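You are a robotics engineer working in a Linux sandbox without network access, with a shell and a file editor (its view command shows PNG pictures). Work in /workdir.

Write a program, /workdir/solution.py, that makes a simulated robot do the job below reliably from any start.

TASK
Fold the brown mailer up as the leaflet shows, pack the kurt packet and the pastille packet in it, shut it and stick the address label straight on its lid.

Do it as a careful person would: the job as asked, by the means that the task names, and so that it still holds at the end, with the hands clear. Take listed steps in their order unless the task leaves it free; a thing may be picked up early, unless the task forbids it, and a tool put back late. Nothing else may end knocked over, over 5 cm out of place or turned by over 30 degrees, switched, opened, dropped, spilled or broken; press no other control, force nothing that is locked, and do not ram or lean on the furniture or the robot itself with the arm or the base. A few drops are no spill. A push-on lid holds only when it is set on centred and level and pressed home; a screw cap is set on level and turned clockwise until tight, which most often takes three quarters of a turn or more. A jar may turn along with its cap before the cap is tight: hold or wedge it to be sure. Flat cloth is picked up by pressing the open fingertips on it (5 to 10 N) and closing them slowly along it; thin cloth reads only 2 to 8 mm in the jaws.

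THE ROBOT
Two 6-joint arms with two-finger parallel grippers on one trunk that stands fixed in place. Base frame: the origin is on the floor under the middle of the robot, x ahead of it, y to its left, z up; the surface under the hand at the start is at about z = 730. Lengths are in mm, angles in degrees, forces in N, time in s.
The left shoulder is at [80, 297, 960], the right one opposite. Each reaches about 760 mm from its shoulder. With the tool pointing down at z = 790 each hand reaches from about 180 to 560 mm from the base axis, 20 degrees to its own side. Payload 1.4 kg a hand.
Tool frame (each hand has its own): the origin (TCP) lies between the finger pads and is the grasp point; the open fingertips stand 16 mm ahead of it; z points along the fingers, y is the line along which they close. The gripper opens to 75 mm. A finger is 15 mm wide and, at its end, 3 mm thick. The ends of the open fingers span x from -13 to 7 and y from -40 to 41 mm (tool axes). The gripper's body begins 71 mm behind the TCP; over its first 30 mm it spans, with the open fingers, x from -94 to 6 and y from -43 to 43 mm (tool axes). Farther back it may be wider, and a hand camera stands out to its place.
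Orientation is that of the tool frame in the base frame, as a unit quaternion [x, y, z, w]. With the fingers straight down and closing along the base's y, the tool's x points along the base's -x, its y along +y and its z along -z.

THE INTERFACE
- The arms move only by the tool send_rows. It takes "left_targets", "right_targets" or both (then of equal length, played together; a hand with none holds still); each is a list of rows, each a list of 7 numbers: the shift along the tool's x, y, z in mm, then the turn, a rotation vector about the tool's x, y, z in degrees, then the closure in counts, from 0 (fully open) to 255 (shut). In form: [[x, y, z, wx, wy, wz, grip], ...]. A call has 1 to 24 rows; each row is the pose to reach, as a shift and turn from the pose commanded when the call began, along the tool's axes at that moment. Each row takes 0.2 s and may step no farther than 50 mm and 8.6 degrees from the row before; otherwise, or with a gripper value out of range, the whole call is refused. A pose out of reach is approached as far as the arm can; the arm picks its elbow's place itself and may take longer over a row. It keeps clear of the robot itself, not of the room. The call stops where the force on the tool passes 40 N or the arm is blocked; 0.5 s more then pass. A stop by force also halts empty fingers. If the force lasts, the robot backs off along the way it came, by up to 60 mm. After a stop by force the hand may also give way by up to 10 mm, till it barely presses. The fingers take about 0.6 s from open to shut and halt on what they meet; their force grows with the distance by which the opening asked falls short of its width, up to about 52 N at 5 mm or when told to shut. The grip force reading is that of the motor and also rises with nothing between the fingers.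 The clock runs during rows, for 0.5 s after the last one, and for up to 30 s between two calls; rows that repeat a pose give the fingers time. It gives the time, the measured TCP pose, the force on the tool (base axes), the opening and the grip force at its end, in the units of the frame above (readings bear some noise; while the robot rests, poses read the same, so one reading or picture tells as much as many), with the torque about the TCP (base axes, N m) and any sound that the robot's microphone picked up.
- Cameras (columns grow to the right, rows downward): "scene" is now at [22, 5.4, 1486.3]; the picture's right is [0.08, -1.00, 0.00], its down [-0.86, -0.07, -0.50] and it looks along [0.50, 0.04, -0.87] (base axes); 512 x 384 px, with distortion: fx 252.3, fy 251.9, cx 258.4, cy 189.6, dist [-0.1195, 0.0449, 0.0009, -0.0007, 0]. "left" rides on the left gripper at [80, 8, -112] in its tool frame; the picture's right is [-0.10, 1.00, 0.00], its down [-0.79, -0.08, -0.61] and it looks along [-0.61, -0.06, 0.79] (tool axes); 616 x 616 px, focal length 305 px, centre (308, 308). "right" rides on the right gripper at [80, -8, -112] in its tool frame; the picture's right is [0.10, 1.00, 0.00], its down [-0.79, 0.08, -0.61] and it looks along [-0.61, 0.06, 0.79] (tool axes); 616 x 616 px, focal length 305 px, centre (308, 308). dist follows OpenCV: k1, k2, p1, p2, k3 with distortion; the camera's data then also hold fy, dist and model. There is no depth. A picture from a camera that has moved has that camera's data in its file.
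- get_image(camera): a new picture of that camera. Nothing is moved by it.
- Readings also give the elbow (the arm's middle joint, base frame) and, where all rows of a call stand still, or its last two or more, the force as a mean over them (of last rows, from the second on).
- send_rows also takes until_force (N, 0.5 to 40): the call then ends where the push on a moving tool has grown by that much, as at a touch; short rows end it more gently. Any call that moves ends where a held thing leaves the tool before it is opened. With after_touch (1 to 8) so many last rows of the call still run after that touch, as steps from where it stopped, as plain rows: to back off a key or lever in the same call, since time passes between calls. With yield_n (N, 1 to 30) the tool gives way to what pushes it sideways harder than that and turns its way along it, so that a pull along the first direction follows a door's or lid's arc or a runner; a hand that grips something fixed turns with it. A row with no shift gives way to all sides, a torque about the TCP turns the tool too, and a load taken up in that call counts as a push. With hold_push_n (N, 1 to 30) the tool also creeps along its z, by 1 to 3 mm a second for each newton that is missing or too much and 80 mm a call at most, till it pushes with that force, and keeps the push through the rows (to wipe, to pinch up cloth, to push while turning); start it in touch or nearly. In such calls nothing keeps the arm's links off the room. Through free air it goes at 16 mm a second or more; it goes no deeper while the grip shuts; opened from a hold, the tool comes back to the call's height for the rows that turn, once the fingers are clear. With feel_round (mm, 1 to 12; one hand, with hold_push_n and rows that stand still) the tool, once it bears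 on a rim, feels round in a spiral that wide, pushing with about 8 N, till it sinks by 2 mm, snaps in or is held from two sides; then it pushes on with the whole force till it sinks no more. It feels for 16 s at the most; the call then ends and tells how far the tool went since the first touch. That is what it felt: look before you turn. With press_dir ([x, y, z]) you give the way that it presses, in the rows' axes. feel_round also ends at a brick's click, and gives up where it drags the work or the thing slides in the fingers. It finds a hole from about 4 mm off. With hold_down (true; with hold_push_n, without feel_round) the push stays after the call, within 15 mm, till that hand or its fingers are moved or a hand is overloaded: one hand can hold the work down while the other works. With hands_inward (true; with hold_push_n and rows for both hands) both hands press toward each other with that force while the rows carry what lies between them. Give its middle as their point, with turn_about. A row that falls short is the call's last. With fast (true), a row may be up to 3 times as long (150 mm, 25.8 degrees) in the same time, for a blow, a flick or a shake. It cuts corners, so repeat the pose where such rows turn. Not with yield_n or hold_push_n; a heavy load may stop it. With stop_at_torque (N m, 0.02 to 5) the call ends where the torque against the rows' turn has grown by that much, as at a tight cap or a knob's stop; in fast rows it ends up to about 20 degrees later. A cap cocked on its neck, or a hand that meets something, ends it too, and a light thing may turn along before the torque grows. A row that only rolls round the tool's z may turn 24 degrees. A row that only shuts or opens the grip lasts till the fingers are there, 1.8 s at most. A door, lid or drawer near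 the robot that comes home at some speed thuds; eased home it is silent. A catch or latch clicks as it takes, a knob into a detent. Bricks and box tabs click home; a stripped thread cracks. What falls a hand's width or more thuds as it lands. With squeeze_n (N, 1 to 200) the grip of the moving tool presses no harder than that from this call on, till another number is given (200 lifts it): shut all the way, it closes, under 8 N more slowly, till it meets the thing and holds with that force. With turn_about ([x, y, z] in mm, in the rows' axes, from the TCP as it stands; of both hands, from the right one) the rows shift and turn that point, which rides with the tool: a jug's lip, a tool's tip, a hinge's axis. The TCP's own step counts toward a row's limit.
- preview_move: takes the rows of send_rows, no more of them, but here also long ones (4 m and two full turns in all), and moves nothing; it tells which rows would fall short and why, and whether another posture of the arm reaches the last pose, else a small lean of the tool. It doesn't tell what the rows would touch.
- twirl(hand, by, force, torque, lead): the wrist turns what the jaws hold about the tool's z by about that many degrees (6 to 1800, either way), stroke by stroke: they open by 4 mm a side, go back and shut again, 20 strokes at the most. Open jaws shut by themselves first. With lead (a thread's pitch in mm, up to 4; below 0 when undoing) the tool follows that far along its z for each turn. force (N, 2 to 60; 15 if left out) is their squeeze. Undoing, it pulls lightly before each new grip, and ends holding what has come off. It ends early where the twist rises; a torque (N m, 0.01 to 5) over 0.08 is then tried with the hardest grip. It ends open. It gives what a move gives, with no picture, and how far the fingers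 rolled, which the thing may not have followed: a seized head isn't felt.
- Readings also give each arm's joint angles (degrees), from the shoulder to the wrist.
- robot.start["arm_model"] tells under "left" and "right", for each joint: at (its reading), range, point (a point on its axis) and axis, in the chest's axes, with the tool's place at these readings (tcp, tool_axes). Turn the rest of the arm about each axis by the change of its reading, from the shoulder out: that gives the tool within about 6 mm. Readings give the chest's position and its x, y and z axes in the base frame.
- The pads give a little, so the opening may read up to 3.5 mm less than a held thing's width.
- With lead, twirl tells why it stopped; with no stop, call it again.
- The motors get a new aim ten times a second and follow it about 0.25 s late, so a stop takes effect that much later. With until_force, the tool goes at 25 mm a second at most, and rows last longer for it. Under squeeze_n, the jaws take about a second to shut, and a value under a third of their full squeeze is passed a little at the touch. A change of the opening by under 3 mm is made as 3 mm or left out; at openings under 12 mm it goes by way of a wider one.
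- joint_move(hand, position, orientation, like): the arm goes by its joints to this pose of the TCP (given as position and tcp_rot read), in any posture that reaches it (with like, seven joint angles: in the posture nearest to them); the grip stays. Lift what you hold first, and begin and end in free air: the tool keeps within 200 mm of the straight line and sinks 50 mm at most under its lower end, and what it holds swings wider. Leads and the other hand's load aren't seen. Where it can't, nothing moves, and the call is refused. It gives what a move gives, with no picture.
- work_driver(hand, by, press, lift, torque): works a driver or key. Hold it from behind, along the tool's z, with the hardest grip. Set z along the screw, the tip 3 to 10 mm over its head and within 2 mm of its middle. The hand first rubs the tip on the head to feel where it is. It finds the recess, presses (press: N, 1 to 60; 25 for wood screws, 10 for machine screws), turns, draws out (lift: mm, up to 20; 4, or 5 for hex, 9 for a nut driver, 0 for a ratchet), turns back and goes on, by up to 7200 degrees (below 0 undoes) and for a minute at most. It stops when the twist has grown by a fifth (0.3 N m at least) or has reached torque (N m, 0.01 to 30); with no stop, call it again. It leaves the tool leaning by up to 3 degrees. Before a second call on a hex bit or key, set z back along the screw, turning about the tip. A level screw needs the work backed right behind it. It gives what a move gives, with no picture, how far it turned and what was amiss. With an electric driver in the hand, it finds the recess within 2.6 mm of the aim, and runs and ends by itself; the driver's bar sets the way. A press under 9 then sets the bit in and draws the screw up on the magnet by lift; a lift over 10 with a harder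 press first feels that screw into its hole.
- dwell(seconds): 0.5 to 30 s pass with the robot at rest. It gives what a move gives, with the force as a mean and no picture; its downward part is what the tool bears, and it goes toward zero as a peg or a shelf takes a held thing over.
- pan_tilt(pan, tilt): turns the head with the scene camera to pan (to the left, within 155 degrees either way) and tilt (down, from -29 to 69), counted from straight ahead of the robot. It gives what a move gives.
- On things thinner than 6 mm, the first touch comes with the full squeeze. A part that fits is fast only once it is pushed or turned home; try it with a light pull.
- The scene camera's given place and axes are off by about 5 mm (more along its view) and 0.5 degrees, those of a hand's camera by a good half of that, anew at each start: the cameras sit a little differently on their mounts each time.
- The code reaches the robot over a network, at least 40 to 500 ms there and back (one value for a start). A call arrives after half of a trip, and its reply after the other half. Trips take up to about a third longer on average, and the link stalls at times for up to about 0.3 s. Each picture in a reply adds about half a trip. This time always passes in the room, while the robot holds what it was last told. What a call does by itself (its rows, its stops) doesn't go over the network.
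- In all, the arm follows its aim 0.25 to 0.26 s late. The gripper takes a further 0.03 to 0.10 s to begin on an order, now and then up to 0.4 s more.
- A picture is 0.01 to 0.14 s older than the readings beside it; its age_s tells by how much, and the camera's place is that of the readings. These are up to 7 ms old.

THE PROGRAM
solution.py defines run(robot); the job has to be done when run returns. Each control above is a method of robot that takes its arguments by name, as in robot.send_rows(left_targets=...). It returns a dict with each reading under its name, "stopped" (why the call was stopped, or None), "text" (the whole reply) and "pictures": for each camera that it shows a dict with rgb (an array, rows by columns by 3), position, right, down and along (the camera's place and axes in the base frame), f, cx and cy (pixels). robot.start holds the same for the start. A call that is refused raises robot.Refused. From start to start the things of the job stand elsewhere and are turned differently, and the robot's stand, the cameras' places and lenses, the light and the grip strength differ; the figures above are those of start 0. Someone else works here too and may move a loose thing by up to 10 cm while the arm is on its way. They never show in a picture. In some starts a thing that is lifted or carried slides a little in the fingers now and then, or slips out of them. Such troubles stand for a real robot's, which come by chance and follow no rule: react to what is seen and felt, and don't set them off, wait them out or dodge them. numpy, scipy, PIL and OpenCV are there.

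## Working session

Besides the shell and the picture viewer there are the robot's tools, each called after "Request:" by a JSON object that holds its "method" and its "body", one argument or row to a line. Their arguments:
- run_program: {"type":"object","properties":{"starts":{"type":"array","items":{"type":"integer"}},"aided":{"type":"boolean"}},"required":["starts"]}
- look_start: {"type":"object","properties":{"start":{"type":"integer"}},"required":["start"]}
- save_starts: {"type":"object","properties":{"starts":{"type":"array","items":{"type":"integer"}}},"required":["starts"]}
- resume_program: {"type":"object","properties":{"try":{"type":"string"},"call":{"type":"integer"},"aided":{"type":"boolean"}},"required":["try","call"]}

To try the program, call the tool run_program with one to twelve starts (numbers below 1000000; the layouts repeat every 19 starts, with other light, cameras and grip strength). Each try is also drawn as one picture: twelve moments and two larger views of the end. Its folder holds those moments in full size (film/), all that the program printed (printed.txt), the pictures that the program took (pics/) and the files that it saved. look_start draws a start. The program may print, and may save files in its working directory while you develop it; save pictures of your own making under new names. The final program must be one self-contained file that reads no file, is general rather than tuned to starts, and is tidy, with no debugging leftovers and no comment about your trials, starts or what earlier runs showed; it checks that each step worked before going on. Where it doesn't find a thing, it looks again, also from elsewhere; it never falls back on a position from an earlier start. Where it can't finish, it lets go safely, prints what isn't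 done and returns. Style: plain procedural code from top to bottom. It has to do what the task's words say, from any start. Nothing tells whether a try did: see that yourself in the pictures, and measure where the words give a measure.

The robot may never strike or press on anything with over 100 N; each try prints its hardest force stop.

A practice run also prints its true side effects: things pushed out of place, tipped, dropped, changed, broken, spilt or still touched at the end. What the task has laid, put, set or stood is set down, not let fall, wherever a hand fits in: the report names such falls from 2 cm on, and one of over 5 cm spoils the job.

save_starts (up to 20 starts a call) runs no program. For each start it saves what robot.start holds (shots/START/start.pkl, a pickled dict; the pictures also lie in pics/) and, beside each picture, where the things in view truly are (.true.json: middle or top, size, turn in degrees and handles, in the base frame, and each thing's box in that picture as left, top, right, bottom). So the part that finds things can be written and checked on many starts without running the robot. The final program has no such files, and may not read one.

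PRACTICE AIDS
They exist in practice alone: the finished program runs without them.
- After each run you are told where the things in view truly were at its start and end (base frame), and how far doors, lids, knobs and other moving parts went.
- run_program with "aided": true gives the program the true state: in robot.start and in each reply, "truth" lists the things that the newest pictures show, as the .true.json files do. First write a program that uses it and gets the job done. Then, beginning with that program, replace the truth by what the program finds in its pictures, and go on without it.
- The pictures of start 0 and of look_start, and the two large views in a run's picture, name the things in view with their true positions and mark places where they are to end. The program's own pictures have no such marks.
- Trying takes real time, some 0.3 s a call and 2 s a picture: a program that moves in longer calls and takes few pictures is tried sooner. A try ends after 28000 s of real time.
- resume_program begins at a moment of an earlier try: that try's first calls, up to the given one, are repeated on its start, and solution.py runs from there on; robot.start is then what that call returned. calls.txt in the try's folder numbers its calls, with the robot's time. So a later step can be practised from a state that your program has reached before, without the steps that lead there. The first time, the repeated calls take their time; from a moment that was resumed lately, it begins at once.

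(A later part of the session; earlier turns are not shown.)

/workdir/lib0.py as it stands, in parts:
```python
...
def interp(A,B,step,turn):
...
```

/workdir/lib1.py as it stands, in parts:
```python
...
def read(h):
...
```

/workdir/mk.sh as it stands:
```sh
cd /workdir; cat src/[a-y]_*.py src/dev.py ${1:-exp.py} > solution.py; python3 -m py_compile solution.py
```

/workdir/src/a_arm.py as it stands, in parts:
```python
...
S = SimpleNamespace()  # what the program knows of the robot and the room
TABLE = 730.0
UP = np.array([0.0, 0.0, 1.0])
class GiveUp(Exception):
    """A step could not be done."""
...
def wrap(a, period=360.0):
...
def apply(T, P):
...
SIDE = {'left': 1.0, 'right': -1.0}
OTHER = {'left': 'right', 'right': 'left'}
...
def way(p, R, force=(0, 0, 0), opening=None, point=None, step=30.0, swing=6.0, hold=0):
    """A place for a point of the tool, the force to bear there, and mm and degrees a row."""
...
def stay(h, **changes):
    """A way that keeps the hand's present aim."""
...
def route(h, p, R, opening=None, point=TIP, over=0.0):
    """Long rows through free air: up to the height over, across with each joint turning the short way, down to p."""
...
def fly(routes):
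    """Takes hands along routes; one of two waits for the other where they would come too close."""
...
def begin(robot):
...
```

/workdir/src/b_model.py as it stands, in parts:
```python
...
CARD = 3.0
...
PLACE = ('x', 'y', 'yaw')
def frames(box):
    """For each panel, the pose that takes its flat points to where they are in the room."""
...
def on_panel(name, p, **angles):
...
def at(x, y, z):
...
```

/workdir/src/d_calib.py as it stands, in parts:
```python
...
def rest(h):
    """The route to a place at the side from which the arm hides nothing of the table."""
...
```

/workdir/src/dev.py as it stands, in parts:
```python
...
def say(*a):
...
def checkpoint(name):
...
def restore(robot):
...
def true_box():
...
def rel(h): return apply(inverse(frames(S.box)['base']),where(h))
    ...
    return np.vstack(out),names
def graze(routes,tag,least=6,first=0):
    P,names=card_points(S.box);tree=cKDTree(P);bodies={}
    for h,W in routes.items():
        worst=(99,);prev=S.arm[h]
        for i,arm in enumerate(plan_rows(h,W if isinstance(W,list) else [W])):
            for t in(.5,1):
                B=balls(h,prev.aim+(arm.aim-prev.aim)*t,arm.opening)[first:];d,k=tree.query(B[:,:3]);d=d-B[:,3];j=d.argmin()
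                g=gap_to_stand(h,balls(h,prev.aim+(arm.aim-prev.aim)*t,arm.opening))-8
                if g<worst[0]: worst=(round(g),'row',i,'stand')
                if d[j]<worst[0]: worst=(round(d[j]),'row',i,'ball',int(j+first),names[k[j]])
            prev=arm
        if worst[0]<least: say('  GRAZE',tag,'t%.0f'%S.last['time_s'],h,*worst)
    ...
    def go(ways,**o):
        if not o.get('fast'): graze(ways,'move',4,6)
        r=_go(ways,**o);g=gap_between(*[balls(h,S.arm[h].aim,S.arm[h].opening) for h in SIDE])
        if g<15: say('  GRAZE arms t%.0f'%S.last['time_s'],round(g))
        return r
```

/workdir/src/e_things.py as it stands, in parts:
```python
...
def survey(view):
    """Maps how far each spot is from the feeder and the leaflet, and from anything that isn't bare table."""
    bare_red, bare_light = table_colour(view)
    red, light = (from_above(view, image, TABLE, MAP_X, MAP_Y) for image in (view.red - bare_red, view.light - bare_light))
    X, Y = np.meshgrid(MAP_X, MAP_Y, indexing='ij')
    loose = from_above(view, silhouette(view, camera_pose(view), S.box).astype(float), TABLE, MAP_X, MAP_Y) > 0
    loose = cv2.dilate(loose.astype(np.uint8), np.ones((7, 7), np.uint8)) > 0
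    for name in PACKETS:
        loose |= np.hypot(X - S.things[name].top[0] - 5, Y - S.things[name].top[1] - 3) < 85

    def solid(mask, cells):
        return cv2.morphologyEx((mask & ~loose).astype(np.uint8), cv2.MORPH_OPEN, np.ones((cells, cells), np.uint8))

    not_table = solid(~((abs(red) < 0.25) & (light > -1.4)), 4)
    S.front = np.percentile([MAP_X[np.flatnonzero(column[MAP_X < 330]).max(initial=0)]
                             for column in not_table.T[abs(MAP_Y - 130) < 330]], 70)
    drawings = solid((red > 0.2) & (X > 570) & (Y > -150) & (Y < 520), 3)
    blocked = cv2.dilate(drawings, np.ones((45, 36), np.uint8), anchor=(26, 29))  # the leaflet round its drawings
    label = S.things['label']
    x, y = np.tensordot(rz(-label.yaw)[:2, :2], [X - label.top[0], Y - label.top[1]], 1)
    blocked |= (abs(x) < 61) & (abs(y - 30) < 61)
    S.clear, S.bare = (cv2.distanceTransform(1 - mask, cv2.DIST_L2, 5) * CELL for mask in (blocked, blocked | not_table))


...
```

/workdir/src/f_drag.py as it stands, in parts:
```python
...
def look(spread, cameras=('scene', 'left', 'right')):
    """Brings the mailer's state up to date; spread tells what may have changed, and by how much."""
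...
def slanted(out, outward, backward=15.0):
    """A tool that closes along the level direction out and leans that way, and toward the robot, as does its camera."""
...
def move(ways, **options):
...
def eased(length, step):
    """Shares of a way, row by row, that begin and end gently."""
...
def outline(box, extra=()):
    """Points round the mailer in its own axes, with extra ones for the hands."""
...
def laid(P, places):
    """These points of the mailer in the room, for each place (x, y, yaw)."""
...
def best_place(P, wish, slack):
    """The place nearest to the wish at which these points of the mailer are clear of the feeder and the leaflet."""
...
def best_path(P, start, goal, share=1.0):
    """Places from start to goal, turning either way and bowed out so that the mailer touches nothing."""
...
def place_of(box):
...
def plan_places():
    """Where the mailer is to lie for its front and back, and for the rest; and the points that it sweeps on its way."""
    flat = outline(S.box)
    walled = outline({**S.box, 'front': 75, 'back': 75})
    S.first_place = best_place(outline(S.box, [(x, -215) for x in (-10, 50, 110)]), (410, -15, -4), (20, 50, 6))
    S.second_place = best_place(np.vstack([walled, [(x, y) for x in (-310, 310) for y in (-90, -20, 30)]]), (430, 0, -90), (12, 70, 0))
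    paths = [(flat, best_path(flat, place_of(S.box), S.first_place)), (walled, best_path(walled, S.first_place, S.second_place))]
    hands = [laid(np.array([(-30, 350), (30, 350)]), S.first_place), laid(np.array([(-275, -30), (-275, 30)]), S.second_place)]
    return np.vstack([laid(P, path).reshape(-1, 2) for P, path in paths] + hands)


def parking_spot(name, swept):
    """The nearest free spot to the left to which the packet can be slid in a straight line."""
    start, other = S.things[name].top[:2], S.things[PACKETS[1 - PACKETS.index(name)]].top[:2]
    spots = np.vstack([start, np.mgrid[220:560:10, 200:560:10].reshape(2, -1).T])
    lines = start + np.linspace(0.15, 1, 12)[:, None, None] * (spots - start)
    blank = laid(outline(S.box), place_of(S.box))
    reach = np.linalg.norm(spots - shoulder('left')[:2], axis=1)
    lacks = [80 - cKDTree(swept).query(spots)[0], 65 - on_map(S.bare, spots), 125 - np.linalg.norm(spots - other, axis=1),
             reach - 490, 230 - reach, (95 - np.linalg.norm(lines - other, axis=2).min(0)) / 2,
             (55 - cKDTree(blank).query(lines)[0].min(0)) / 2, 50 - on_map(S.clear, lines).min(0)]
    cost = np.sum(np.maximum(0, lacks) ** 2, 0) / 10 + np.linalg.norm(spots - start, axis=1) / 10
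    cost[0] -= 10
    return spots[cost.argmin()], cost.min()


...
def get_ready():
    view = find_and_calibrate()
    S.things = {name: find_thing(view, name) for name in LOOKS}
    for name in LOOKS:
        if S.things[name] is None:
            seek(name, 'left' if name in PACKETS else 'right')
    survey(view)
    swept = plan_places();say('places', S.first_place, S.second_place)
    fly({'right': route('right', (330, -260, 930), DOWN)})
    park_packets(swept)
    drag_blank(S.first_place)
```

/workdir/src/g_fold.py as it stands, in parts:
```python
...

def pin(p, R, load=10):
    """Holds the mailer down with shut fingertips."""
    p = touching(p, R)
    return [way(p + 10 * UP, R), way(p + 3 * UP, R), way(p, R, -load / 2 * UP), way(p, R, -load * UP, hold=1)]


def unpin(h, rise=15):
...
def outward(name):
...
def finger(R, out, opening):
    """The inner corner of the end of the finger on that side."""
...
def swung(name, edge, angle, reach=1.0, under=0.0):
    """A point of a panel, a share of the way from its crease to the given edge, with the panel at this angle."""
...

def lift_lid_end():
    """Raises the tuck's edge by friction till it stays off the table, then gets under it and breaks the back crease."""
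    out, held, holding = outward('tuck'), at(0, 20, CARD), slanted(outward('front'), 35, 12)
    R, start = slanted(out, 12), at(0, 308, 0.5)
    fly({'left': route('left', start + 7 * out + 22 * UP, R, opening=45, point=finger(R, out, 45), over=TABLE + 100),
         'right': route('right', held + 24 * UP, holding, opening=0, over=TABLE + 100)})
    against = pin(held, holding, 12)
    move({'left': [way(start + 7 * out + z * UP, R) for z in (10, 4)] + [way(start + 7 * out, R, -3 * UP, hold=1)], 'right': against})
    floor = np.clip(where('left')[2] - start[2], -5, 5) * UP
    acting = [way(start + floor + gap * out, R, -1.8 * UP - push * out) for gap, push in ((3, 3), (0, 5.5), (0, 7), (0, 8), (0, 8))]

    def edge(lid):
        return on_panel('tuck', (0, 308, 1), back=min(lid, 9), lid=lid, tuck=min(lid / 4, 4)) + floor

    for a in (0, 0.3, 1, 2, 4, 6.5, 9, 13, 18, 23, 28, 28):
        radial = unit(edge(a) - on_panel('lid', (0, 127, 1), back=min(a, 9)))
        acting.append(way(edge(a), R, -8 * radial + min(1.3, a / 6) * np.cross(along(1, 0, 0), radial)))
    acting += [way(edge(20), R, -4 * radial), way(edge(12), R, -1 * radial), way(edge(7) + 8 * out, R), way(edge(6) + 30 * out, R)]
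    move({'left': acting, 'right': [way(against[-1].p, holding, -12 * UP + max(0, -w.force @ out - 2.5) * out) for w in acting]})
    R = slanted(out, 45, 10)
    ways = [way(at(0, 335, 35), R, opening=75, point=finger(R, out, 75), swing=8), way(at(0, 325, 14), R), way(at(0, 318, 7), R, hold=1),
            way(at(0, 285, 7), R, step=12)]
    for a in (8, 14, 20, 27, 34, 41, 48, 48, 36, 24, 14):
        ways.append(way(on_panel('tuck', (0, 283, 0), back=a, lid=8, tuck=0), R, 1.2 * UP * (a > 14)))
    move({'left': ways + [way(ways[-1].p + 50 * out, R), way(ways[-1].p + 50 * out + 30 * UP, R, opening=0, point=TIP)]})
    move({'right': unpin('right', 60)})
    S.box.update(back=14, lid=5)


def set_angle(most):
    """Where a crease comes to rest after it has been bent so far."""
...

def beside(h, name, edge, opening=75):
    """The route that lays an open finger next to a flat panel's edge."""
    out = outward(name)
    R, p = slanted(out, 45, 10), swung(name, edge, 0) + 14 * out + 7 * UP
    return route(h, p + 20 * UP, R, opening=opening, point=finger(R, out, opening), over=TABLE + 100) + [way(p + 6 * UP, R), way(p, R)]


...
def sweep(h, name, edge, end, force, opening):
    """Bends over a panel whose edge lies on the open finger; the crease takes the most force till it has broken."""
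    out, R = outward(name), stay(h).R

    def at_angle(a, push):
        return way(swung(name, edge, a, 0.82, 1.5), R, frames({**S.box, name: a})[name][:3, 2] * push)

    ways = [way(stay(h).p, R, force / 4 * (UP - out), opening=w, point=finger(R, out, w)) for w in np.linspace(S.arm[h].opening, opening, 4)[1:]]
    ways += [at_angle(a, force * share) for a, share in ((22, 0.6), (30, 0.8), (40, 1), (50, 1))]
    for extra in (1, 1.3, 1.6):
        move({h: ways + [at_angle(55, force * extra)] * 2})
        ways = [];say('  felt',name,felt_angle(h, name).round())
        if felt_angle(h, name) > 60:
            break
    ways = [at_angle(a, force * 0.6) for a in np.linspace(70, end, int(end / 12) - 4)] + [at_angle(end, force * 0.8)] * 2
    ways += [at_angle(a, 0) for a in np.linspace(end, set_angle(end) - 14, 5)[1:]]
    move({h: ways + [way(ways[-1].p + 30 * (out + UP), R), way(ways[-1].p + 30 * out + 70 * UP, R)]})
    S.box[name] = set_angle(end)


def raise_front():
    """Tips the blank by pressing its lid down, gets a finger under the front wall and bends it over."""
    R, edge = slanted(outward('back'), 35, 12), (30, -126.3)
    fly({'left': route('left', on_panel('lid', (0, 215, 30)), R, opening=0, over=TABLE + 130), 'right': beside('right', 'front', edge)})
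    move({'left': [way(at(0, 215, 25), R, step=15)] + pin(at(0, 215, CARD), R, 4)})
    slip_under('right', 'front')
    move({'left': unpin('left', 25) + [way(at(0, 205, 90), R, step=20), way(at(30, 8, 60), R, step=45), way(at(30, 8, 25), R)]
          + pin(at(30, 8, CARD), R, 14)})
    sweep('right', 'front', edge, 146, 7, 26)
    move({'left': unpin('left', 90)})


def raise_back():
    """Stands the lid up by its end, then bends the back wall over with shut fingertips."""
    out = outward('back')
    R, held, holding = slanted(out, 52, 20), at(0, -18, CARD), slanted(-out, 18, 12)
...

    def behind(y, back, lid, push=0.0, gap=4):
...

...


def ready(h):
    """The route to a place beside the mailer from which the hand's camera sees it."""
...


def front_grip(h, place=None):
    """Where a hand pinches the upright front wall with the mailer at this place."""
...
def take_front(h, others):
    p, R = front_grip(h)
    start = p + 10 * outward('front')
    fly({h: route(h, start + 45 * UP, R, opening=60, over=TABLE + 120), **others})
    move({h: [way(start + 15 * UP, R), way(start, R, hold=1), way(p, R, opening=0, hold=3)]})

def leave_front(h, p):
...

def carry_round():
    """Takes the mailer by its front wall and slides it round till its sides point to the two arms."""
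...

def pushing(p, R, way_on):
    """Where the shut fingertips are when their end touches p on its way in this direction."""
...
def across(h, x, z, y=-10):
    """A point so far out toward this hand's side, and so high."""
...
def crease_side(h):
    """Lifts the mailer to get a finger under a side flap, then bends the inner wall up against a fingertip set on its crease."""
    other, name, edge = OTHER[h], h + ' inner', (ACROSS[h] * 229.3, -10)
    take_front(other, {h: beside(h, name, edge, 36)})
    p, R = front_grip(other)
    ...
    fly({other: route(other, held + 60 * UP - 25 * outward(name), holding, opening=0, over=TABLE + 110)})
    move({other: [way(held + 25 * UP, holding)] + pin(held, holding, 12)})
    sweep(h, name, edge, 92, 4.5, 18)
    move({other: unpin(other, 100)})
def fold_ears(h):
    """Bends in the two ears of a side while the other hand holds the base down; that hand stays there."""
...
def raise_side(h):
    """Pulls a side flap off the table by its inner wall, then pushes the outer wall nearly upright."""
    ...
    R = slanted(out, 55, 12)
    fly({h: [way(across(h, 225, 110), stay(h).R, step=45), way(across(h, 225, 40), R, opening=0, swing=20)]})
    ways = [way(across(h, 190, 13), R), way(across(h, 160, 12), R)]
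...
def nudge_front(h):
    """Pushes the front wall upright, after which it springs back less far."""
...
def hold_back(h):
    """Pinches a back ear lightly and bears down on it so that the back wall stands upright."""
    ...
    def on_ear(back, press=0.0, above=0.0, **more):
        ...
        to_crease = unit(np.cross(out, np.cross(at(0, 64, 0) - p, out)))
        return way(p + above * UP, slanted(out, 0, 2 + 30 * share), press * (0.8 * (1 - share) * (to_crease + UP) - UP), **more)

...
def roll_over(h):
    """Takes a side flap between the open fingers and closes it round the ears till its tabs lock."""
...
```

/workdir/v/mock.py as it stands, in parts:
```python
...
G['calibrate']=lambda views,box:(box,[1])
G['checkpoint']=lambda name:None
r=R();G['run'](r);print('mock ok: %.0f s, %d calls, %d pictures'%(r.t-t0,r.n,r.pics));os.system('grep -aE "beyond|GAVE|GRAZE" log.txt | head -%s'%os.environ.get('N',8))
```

```bash
cd /workdir; cp src/g_fold.py v/g_fold_040.py; cp src/f_drag.py v/f_drag_040.py; python3 - <<'EOF'
import re
p='src/g_fold.py';s=open(p).read()
def sub(a,b,new):
    global s
    i=s.index(a);j=s.index(b,i);s=s[:i]+new+s[j:]
s=s.replace('''def lift_lid_end():
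    """Raises the tuck's edge by friction till it stays off the table, then gets under it and breaks the back crease."""
    out, held, holding = outward('tuck'), at(0, 20, CARD), slanted(outward('front'), 35, 12)
    R, start = slanted(out, 12), at(0, 308, 0.5)''','''def pry_tuck(x, press):
    """Raises the tuck's edge by friction till it stays off the table, then gets under it and breaks the back crease."""
    out, held, holding = outward('tuck'), at(0, 20, CARD), slanted(outward('front'), 35, 12)
    R, start = slanted(out, 12), at(x, 308, 0.5)''')
s=s.replace("R, -1.8 * UP - push * out) for gap","R, -press * UP - push * out) for gap")
s=s.replace("return on_panel('tuck', (0, 308, 1), back=min(lid, 9)","return on_panel('tuck', (x, 308, 1), back=min(lid, 9)")
s=s.replace("(0, 0.3, 1, 2, 4, 6.5, 9, 13, 18, 23, 28, 28):","(0, 0.3, 1, 2, 4, 6.5, 9, 13, 17, 21, 24, 24):")
s=s.replace("on_panel('lid', (0, 127, 1), back=min(a, 9))","on_panel('lid', (x, 127, 1), back=min(a, 9))")
s=s.replace("[way(edge(20), R, -4 * radial), way(edge(12)","[way(edge(18), R, -4 * radial), way(edge(12)")
s=s.replace('''    move({'right': unpin('right', 60)})
    S.box.update(back=14, lid=5)
''','''    move({'right': unpin('right', 60), 'left': stay('left')})


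def lift_lid_end():
    for x, press in ((0, 1.8), (-25, 2.6), (25, 1.3), (0, 2.2), (-25, 3.2), (25, 1.8)):
        pry_tuck(x, press)
        S.box.update(back=10, lid=3)
        look({**NUDGED, 'back': 10, 'lid': 5, 'tuck': 3})
        if on_panel('tuck', (0, 308, 0))[2] > TABLE + 28:
            return
        S.box.update(back=0, lid=0, tuck=0)
    raise GiveUp('the lid could not be lifted off the table')
''')
s=s.replace('''def pin(p, R, load=10):''','''NUDGED = {'x': 5, 'y': 5, 'yaw': 2.5}


def pin(p, R, load=10):''')
s=s.replace('''def beside(h, name, edge, opening=75):
    """The route that lays an open finger next to a flat panel's edge."""
    out = outward(name)
    R, p = slanted(out, 45, 10), swung(name, edge, 0) + 14 * out + 7 * UP
    return route(h, p + 20 * UP, R, opening=opening, point=finger(R, out, opening), over''','''def beside(h, name, edge, backward):
    """The route that lays an open finger next to a flat panel's edge."""
    out = outward(name)
    R, p = slanted(out, 45, backward), swung(name, edge, 0) + 14 * out + 7 * UP
    return route(h, p + 20 * UP, R, opening=75, point=finger(R, out, 75), over''')
s=s.replace("beside('right', 'front', edge)","beside('right', 'front', edge, 10)")
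s=s.replace('''    ways = [at_angle(a, force * 0.6) for a in np.linspace(70, end, int(end / 12) - 4)] + [at_angle(end, force * 0.8)] * 2
    ways += [at_angle(a, 0) for a in np.linspace(end, set_angle(end) - 14, 5)[1:]]''','''    ways = [at_angle(a, force * np.interp(a, (90, 135), (0.65, 1.25))) for a in np.r_[np.linspace(70, end, int(end / 12) - 3), end, end, end]]
    ways += [at_angle(a, force * share) for a, share in zip(np.linspace(end, set_angle(end) - 14, 6)[1:], (0.4, 0.1, 0, 0, 0))]''')
s=s.replace("sweep('right', 'front', edge, 146, 7, 26)","sweep('right', 'front', edge, 140, 7, 26)")
sub('def raise_back():','def ready(h):','''def stand_lid_up():
    """Pinches the tuck and swings lid and back wall up together, keeping them taut."""
    out, start = outward('back'), dict(S.box)
    held, holding = at(0, 10, CARD), slanted(-out, 22, 12)

    def on_tuck(back, y=274.0, push=0.0, pull=0.0, **more):
        left = np.interp(back, (start['back'], 60), (1, 0))
        bends = {'back': back, 'lid': start['lid'] * left - 4 * (1 - left), 'tuck': start['tuck'] * left}
        T = frames({**S.box, **bends})['tuck']
        R = slanted(out, min(68, 90 - sum(bends.values())), 20)
        return way(apply(T, (-5, y, CARD / 2)), R, push * T[:3, 2] + pull * T[:3, 1], swing=8.3, step=45, **more)

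    first = on_tuck(start['back'], 335)
    fly({'left': route('left', first.p, first.R, opening=60, over=TABLE + 150),
         'right': route('right', held + 24 * UP, holding, opening=0, over=TABLE + 100)})
    ways = [on_tuck(start['back'], 305), on_tuck(start['back'], hold=1), on_tuck(start['back'], opening=0, hold=3)]
    move({'left': ways, 'right': pin(held, holding, 14)})
    ways = [on_tuck(a, push=1.8, pull=np.interp(a, (45, 70), (3.5, 0))) for a in np.r_[start['back'] + 2, np.arange(start['back'] + 6, 98, 7), 98]]
    ways += [on_tuck(a) for a in (90, 78, 66, 56)]
    move({'left': ways + [on_tuck(52, opening=60, hold=2), on_tuck(52, 310), on_tuck(52, 345)]})
    move({'right': unpin('right', 60)})
    S.box.update(back=45, lid=0, tuck=0)


def raise_back():
    """Bends the back wall far over with shut fingertips, so that it stays well up."""
    out, start = outward('back'), S.box['back']
    R, held, holding = slanted(out, 52, 20), at(0, -18, CARD), slanted(-out, 18, 12)

    def behind(back, push=0.0):
        T = frames({**S.box, 'back': back})['back']
        return way(apply(T, (0, 114, -4)), R, push * T[:3, 2], step=45)

    fly({'left': [way(at(0, 320, 170), stay('left').R, opening=0, step=45), way(at(0, 300, 70), R, step=45, swing=14), way(at(0, 220, 30), R, step=45)],
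         'right': route('right', held + 24 * UP, holding, opening=0)})
    ways = [way(at(0, 180, 20), R), way(at(0, 150, 16), R), way(at(0, 130, 16), R), way(at(0, 113, 18), R)]
    ways += [behind(a, np.interp(a, (start, 110, 126), (1, 4.2, 7.5))) for a in np.r_[np.linspace(start + 4, 126, 9), 126, 126]]
    ways += [behind(a, push) for a, push in ((112, 3), (95, 1), (75, 0), (55, 0))]
    against = pin(held, holding, 14)
    against += [way(against[-1].p, holding, against[-1].force + max(0, -w.force @ out - 3) * out) for w in ways[4:]]
    move({'left': ways + [way(at(0, 170, 60), R), way(at(0, 290, 150), R, step=45)], 'right': against})
    move({'right': unpin('right', 90)})
    S.box.update(back=55, lid=0)


''')
sub('def carry_round():','def pushing(','''def slide_to(h, goal):
    """Takes the mailer by its front wall and slides it to another place."""
    take_front(h, {})
    path = best_path(outline(S.box), place_of(S.box), goal)
    length = max(abs(path[-1, 2] - path[0, 2]) / 6, np.linalg.norm(path[-1, :2] - path[0, :2]) / 20)
    places = [[np.interp(t, np.linspace(0, 1, len(path)), c) for c in path.T] for t in eased(length, 1)]
    move({h: [way(*front_grip(h, place), step=45, swing=8.3) for place in places + places[-1:]]})
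    S.box.update(zip(PLACE, goal))
    move({h: leave_front(h, front_grip(h)[0])})
    fly({h: ready(h) for h in SIDE})


def carry_round():
    """Turns the mailer so that its sides point to the two arms."""
    R = front_grip('left')[1]
    fly({'right': rest('right'), 'left': [way(at(0, 290, 150), stay('left').R), way(at(-20, 280, 255), R, step=45, swing=14),
                                          way(at(-35, 170, 255), R, step=60), way(at(-35, -40, 130), R, step=70)]})
    slide_to('left', S.place_for['right'])


''')
s=s.replace("beside(h, name, edge, 36)","beside(h, name, edge, 18)").replace("pin(held, holding, 12)})\n    sweep(h, name, edge, 92","pin(held, holding, 8)})\n    sweep(h, name, edge, 92")
s=s.replace("way(across(h, 225, 110), stay(h).R, step=45), way(across(h, 225, 40)","way(across(h, 215, 115), stay(h).R, step=45), way(across(h, 212, 40)")
open(p,'w').write(s)
p='src/f_drag.py';s=open(p).read()
sub("    S.second_place = best_place","def parking_spot",'''    hand = np.array([(x, y) for x in (250, 310) for y in (-140, -80, -20, 40)])
    S.place_for = {'right': best_place(np.vstack([walled, hand]), (430, 50, -90), (8, 60, 0)),
                   'left': best_place(np.minimum(np.vstack([walled, hand]), (200, 400)), (430, -35, -90), (8, 50, 0))}
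    paths = [(flat, best_path(flat, place_of(S.box), S.first_place)), (walled, best_path(walled, S.first_place, S.place_for['right']))]
    hands = [laid(np.array([(-30, 350), (30, 350)]), S.first_place), laid(np.array([(-275, -30), (-275, 30)]), S.place_for['left'])]
    return np.vstack([laid(P, path).reshape(-1, 2) for P, path in paths] + hands)


''')
s=s.replace("say('places', S.first_place, S.second_place)","say('places', S.first_place, S.place_for)")
open(p,'w').write(s)
p='src/e_things.py';s=open(p).read()
s=s.replace("blocked |= (abs(x) < 61) & (abs(y - 30) < 61)","blocked |= (abs(x) < 61) & (abs(y - 30) < 61) | (abs(x) < 40) & (abs(y) < 52)")
open(p,'w').write(s)
EOF
cat > exp.py <<'EOF'
P4={'x':4,'y':4,'yaw':2}
def chk(spread,**least):
    move({h:stay(h,hold=1) for h in SIDE});look({**P4,**spread});t=true_box()
    for n,v in least.items():
        if t[n.replace('_',' ')]<v: raise GiveUp('truth says '+n)
def s_stand(): stand_lid_up();chk({'back':12,'lid':6,'tuck':3},back=28)
def s_back(): raise_back();chk({'back':12,'lid':4,'tuck':2},back=40)
def s_front(): raise_front();chk({'front':12,'back':4,'lid':4},front=50)
MOVED={'x':12,'y':12,'yaw':6,'front':6,'back':6,'lid':2}
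def s_carry(): carry_round();chk(MOVED)
def s_shift(): slide_to('right',S.place_for['left']);chk(MOVED)
def side(h): crease_side(h);chk({'x':8,'y':8,h+' inner':12,'back':4},**{h+'_inner':25})
def ears(h):
    fold_ears(h);raise_side(h)
    if h=='left': nudge_front(h)
    move({OTHER[h]:unpin(OTHER[h],110)});chk({h+' front ear':8,h+' back ear':8,'front':5,'back':5,h+' outer':8,h+' inner':8})
def s_roll(h): roll_over(h);chk({h+' outer':10,h+' top':10})
STEPS=[('ready',get_ready),('lift',lift_lid_end),('front',s_front),('stand',s_stand),('back',s_back),('carry',s_carry),('sideR',lambda:side('right')),('earsR',lambda:ears('right')),
 ('shift',s_shift),('sideL',lambda:side('left')),('earsL',lambda:ears('left')),('hold',lambda:hold_back('right')),('rollL',lambda:s_roll('left'))]
TRACE={'hold':6,'rollL':3}
def work():
    for k,(name,f) in enumerate(STEPS):
        if k<getattr(S,'stage',0): continue
        S.trace=TRACE.get(name,99 if k else 0)
        f();S.stage=k+1;checkpoint(name)
def run(robot):
    begin(robot);restore(robot)
    try: work()
    except GiveUp as e: say('GAVE UP',e)
EOF
sh mk.sh; for s in 3 10; do N=30 python3 v/mock.py $s; grep -a places /tmp/mock_start$s/log.txt; done
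```

```text
Traceback (most recent call last):
  File "/workdir/v/mock.py", line 47, in <module>
    r=R();G['run'](r);print('mock ok: %.0f s, %d calls, %d pictures'%(r.t-t0,r.n,r.pics));os.system('grep -aE "beyond|GAVE|GRAZE" log.txt | head -%s'%os.environ.get('N',8))
          ~~~~~~~~^^^
  File "solution.py", line 1574, in run
    try: work()
         ~~~~^^
  File "solution.py", line 1571, in work
    f();S.stage=k+1;checkpoint(name)
    ~^^
  File "solution.py", line 1091, in get_ready
    view = find_and_calibrate()
  File "solution.py", line 747, in find_and_calibrate
    fly({h: rest(h) for h in SIDE})
    ~~~^^^^^^^^^^^^^^^^^^^^^^^^^^^^
  File "solution.py", line 1541, in fly
    def fly(routes): graze(routes,'fly');_fly(routes)
                     ~~~~~^^^^^^^^^^^^^^
  File "solution.py", line 1528, in graze
    P,names=card_points(S.box);tree=cKDTree(P);bodies={}
                        ^^^^^
AttributeError: 'types.SimpleNamespace' object has no attribute 'box'
grep: /tmp/mock_start3/log.txt: No such file or directory
Traceback (most recent call last):
  File "/workdir/v/mock.py", line 47, in <module>
    r=R();G['run'](r);print('mock ok: %.0f s, %d calls, %d pictures'%(r.t-t0,r.n,r.pics));os.system('grep -aE "beyond|GAVE|GRAZE" log.txt | head -%s'%os.environ.get('N',8))
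          ~~~~~~~~^^^
  File "solution.py", line 1574, in run
    try: work()
         ~~~~^^
  File "solution.py", line 1571, in work
    f();S.stage=k+1;checkpoint(name)
    ~^^
  File "solution.py", line 1091, in get_ready
    view = find_and_calibrate()
  File "solution.py", line 747, in find_and_calibrate
    fly({h: rest(h) for h in SIDE})
    ~~~^^^^^^^^^^^^^^^^^^^^^^^^^^^^
  File "solution.py", line 1541, in fly
    def fly(routes): graze(routes,'fly');_fly(routes)
                     ~~~~~^^^^^^^^^^^^^^
  File "solution.py", line 1528, in graze
    P,names=card_points(S.box);tree=cKDTree(P);bodies={}
                        ^^^^^
AttributeError: 'types.SimpleNamespace' object has no attribute 'box'
grep: /tmp/mock_start10/log.txt: No such file or directory
```

```bash
cd /workdir; sed -i "s/def graze(routes,tag,least=6,first=0):/def graze(routes,tag,least=6,first=0):\n    if not hasattr(S,'box'): return/" src/dev.py; sh mk.sh; for s in 3 10; do N=40 python3 v/mock.py $s; grep -a places /tmp/mock_start$s/log.txt; done
```

```text
  GRAZE move t63 left 1 row 5 ball 6 tuck
  GRAZE move t67 left 1 row 0 ball 6 tuck
  GRAZE move t100 left -37 row 9 ball 15 tuck
  GRAZE move t116 left -23 row 13 ball 14 left wing
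  GRAZE arms t140 10
  GRAZE fly t188 right 2 row 4 ball 1 right inner
  GRAZE arms t191 -9
  GRAZE arms t193 3
  GRAZE arms t214 10
  GRAZE move t281 left -1 row 2 ball 6 left inner
  GRAZE move t282 left 1 row 0 ball 6 left inner
mock ok: 287 s, 116 calls, 53 pictures
places [410. -15.  -4.] {'right': array([430.,  50., -90.]), 'left': array([430., -35., -90.])}
  GRAZE move t84 left 1 row 5 ball 6 tuck
  GRAZE move t88 left 1 row 0 ball 6 tuck
beyond reach left [431.8 332.5 880. ] [-25.2  54.7  63.2  89.   36.7 -36.8]
beyond reach left [430.  386.2 880. ] [-34.   64.2  51.1 102.4  31.8 -49.5]
beyond reach left [429.1 413.1 880. ] [-38.3  69.6  43.6 109.7  29.2 -55.5]
beyond reach left [429.1 413.1 789.2] [-38.3  72.3  45.1 105.4  29.2 -55.5]
beyond reach left [429.1 413.1 789.2] [-38.3  75.9  45.  102.   29.2 -55.5]
beyond reach left [429.1 413.1 789.2] [-38.3  80.1  43.4  99.3  29.2 -55.5]
beyond reach left [431.8 332.5 880. ] [-25.2  54.7  63.2  89.   36.7 -36.8]
beyond reach left [430.  386.2 880. ] [-34.   64.2  51.1 102.4  31.8 -49.5]
beyond reach left [429.1 413.1 880. ] [-38.3  69.6  43.6 109.7  29.2 -55.5]
beyond reach left [429.1 413.1 789.2] [-38.3  72.3  45.1 105.4  29.2 -55.5]
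beyond reach left [429.1 413.1 789.2] [-38.3  75.9  45.  102.   29.2 -55.5]
beyond reach left [429.1 413.1 789.2] [-38.3  80.1  43.4  99.3  29.2 -55.5]
beyond reach left [431.8 332.5 880. ] [-25.2  54.7  63.2  89.   36.7 -36.8]
beyond reach left [430.  386.2 880. ] [-34.   64.2  51.1 102.4  31.8 -49.5]
beyond reach left [429.1 413.1 880. ] [-38.3  69.6  43.6 109.7  29.2 -55.5]
beyond reach left [429.1 413.1 789.2] [-38.3  72.3  45.1 105.4  29.2 -55.5]
beyond reach left [429.1 413.1 789.2] [-38.3  75.9  45.  102.   29.2 -55.5]
beyond reach left [429.1 413.1 789.2] [-38.3  80.1  43.4  99.3  29.2 -55.5]
  GRAZE move t120 left -37 row 9 ball 15 tuck
  GRAZE move t138 left -21 row 11 ball 14 left wing
  GRAZE arms t161 10
  GRAZE fly t209 right 1 row 4 ball 1 right inner
  GRAZE arms t212 -9
  GRAZE arms t215 3
  GRAZE arms t236 10
beyond reach right [471.2 -51.4 860. ] [28.7 71.6 13.5 92.2 91.  28.7]
beyond reach right [471.2 -51.4 860. ] [28.7 71.6 13.5 92.2 91.  28.7]
  GRAZE move t304 left -1 row 2 ball 6 left inner
  GRAZE move t305 left 1 row 0 ball 6 left inner
mock ok: 310 s, 122 calls, 58 pictures
places [410.  85.  -4.] {'right': array([430., 170., -90.]), 'left': array([430. ,  52.5, -90. ])}
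```

```bash
cd /workdir; sed -i "s/G\['checkpoint'\]=lambda name:None/G['checkpoint']=lambda name:G['say']('GRAZE ---- done',name,S.last['time_s'])/" v/mock.py; python3 - <<'EOF'
p='/workdir/src/g_fold.py';s=open(p).read()
s=s.replace("R = slanted(out, min(68, 90 - sum(bends.values())), 20)","R = slanted(out, min(66, 90 - sum(bends.values())), np.interp(S.box['y'], (-10, 90), (20, 42)))")
s=s.replace("R, held, holding = slanted(out, 52, 20), at(0, -18, CARD)","R, held, holding = slanted(out, 52, np.interp(S.box['y'], (20, 90), (20, 30))), at(0, -18, CARD)")
open(p,'w').write(s)
p='/workdir/src/dev.py';s=open(p).read()
s=s.replace("if g<15: say('  GRAZE arms t%.0f'%S.last['time_s'],round(g))","if g<15: say('  GRAZE arms t%.0f'%S.last['time_s'],round(g),*[rel(h).round() for h in SIDE])")
open(p,'w').write(s)
EOF
sh mk.sh; for s in 10; do N=60 python3 v/mock.py $s | uniq; done
```

```text
GRAZE ---- done ready 62.6
GRAZE ---- done lift 80.8
  GRAZE move t84 left 1 row 5 ball 6 tuck
  GRAZE move t88 left 1 row 0 ball 6 tuck
GRAZE ---- done front 102.3
GRAZE ---- done stand 117.6
  GRAZE move t120 left -37 row 9 ball 15 tuck
GRAZE ---- done back 129.9
  GRAZE move t137 left -21 row 11 ball 14 left wing
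GRAZE ---- done carry 147.3
  GRAZE arms t161 10 [149. -19.  56.] [209.  -3.   7.]
GRAZE ---- done sideR 172.4
GRAZE ---- done earsR 209.0
  GRAZE fly t209 right 1 row 4 ball 1 right inner
  GRAZE arms t212 -9 [ 11.  -2. 129.] [ 37. -79.  73.]
  GRAZE arms t214 3 [ 11.  -2. 129.] [ 36. -67.  37.]
GRAZE ---- done shift 222.4
  GRAZE arms t236 10 [-213.   -7.   14.] [-147.  -20.   51.]
GRAZE ---- done sideL 247.2
GRAZE ---- done earsL 288.9
beyond reach right [471.2 -51.4 860. ] [28.7 71.6 13.5 92.2 91.  28.7]
GRAZE ---- done hold 298.5
  GRAZE move t303 left -1 row 2 ball 6 left inner
  GRAZE move t305 left 1 row 0 ball 6 left inner
GRAZE ---- done rollL 309.3
mock ok: 310 s, 122 calls, 58 pictures
```

```bash
cd /workdir; python3 - <<'EOF'
p='/workdir/src/g_fold.py';s=open(p).read()
s=s.replace("slanted(out, 0, 2 + 30 * share)","slanted(out, 4, 9 + 25 * share)")
s=s.replace("fly({h: route(h, start + 45 * UP, R, opening=60, over=TABLE + 120), **others})","fly({h: route(h, start + 45 * UP, R, opening=60, over=TABLE + 135), **others})")
s=s.replace("    take_front(h, {})\n","    take_front(h, {OTHER[h]: ready(OTHER[h])} if abs(wrap(goal[2] - S.box['yaw'])) < 30 else {})\n")
open(p,'w').write(s)
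EOF
sh mk.sh; for s in 10 5; do N=60 python3 v/mock.py $s | uniq | grep -v done; done
```

```text
  GRAZE move t84 left 1 row 5 ball 6 tuck
  GRAZE move t88 left 1 row 0 ball 6 tuck
  GRAZE move t120 left -37 row 9 ball 15 tuck
  GRAZE move t138 left -21 row 11 ball 14 left wing
  GRAZE arms t161 10 [149. -19.  56.] [209.  -3.   7.]
  GRAZE arms t237 10 [-213.   -7.   14.] [-147.  -20.   51.]
  GRAZE move t297 right 2 row 2 ball 7 right inner
  GRAZE move t304 left -1 row 2 ball 6 left inner
  GRAZE move t305 left 1 row 0 ball 6 left inner
  GRAZE move t309 right 2 row 0 ball 7 right inner
mock ok: 310 s, 122 calls, 58 pictures
  GRAZE move t78 left 1 row 5 ball 6 tuck
  GRAZE move t82 left 1 row 0 ball 6 tuck
  GRAZE move t114 left -37 row 9 ball 15 tuck
  GRAZE move t132 left -22 row 12 ball 14 left wing
  GRAZE arms t155 10 [149. -19.  55.] [210.  -2.   6.]
  GRAZE arms t230 10 [-213.   -7.   14.] [-148.  -20.   52.]
  GRAZE move t291 right 2 row 2 ball 7 right inner
  GRAZE move t297 left -1 row 2 ball 6 left inner
  GRAZE move t298 left 1 row 0 ball 6 left inner
  GRAZE move t302 right 2 row 0 ball 7 right inner
mock ok: 304 s, 121 calls, 55 pictures
```

```bash
cd /workdir; sed -i 's/slanted(out, 4, 9 + 25 \* share)/slanted(out, -2, 9 + 25 * share)/' src/g_fold.py; sh mk.sh; N=60 python3 v/mock.py 10 | uniq | grep -v done | tail -5
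```

```text
  GRAZE arms t161 10 [149. -19.  56.] [209.  -3.   7.]
  GRAZE arms t237 10 [-213.   -7.   14.] [-147.  -20.   51.]
  GRAZE move t304 left -1 row 2 ball 6 left inner
  GRAZE move t305 left 1 row 0 ball 6 left inner
mock ok: 310 s, 122 calls, 58 pictures
```

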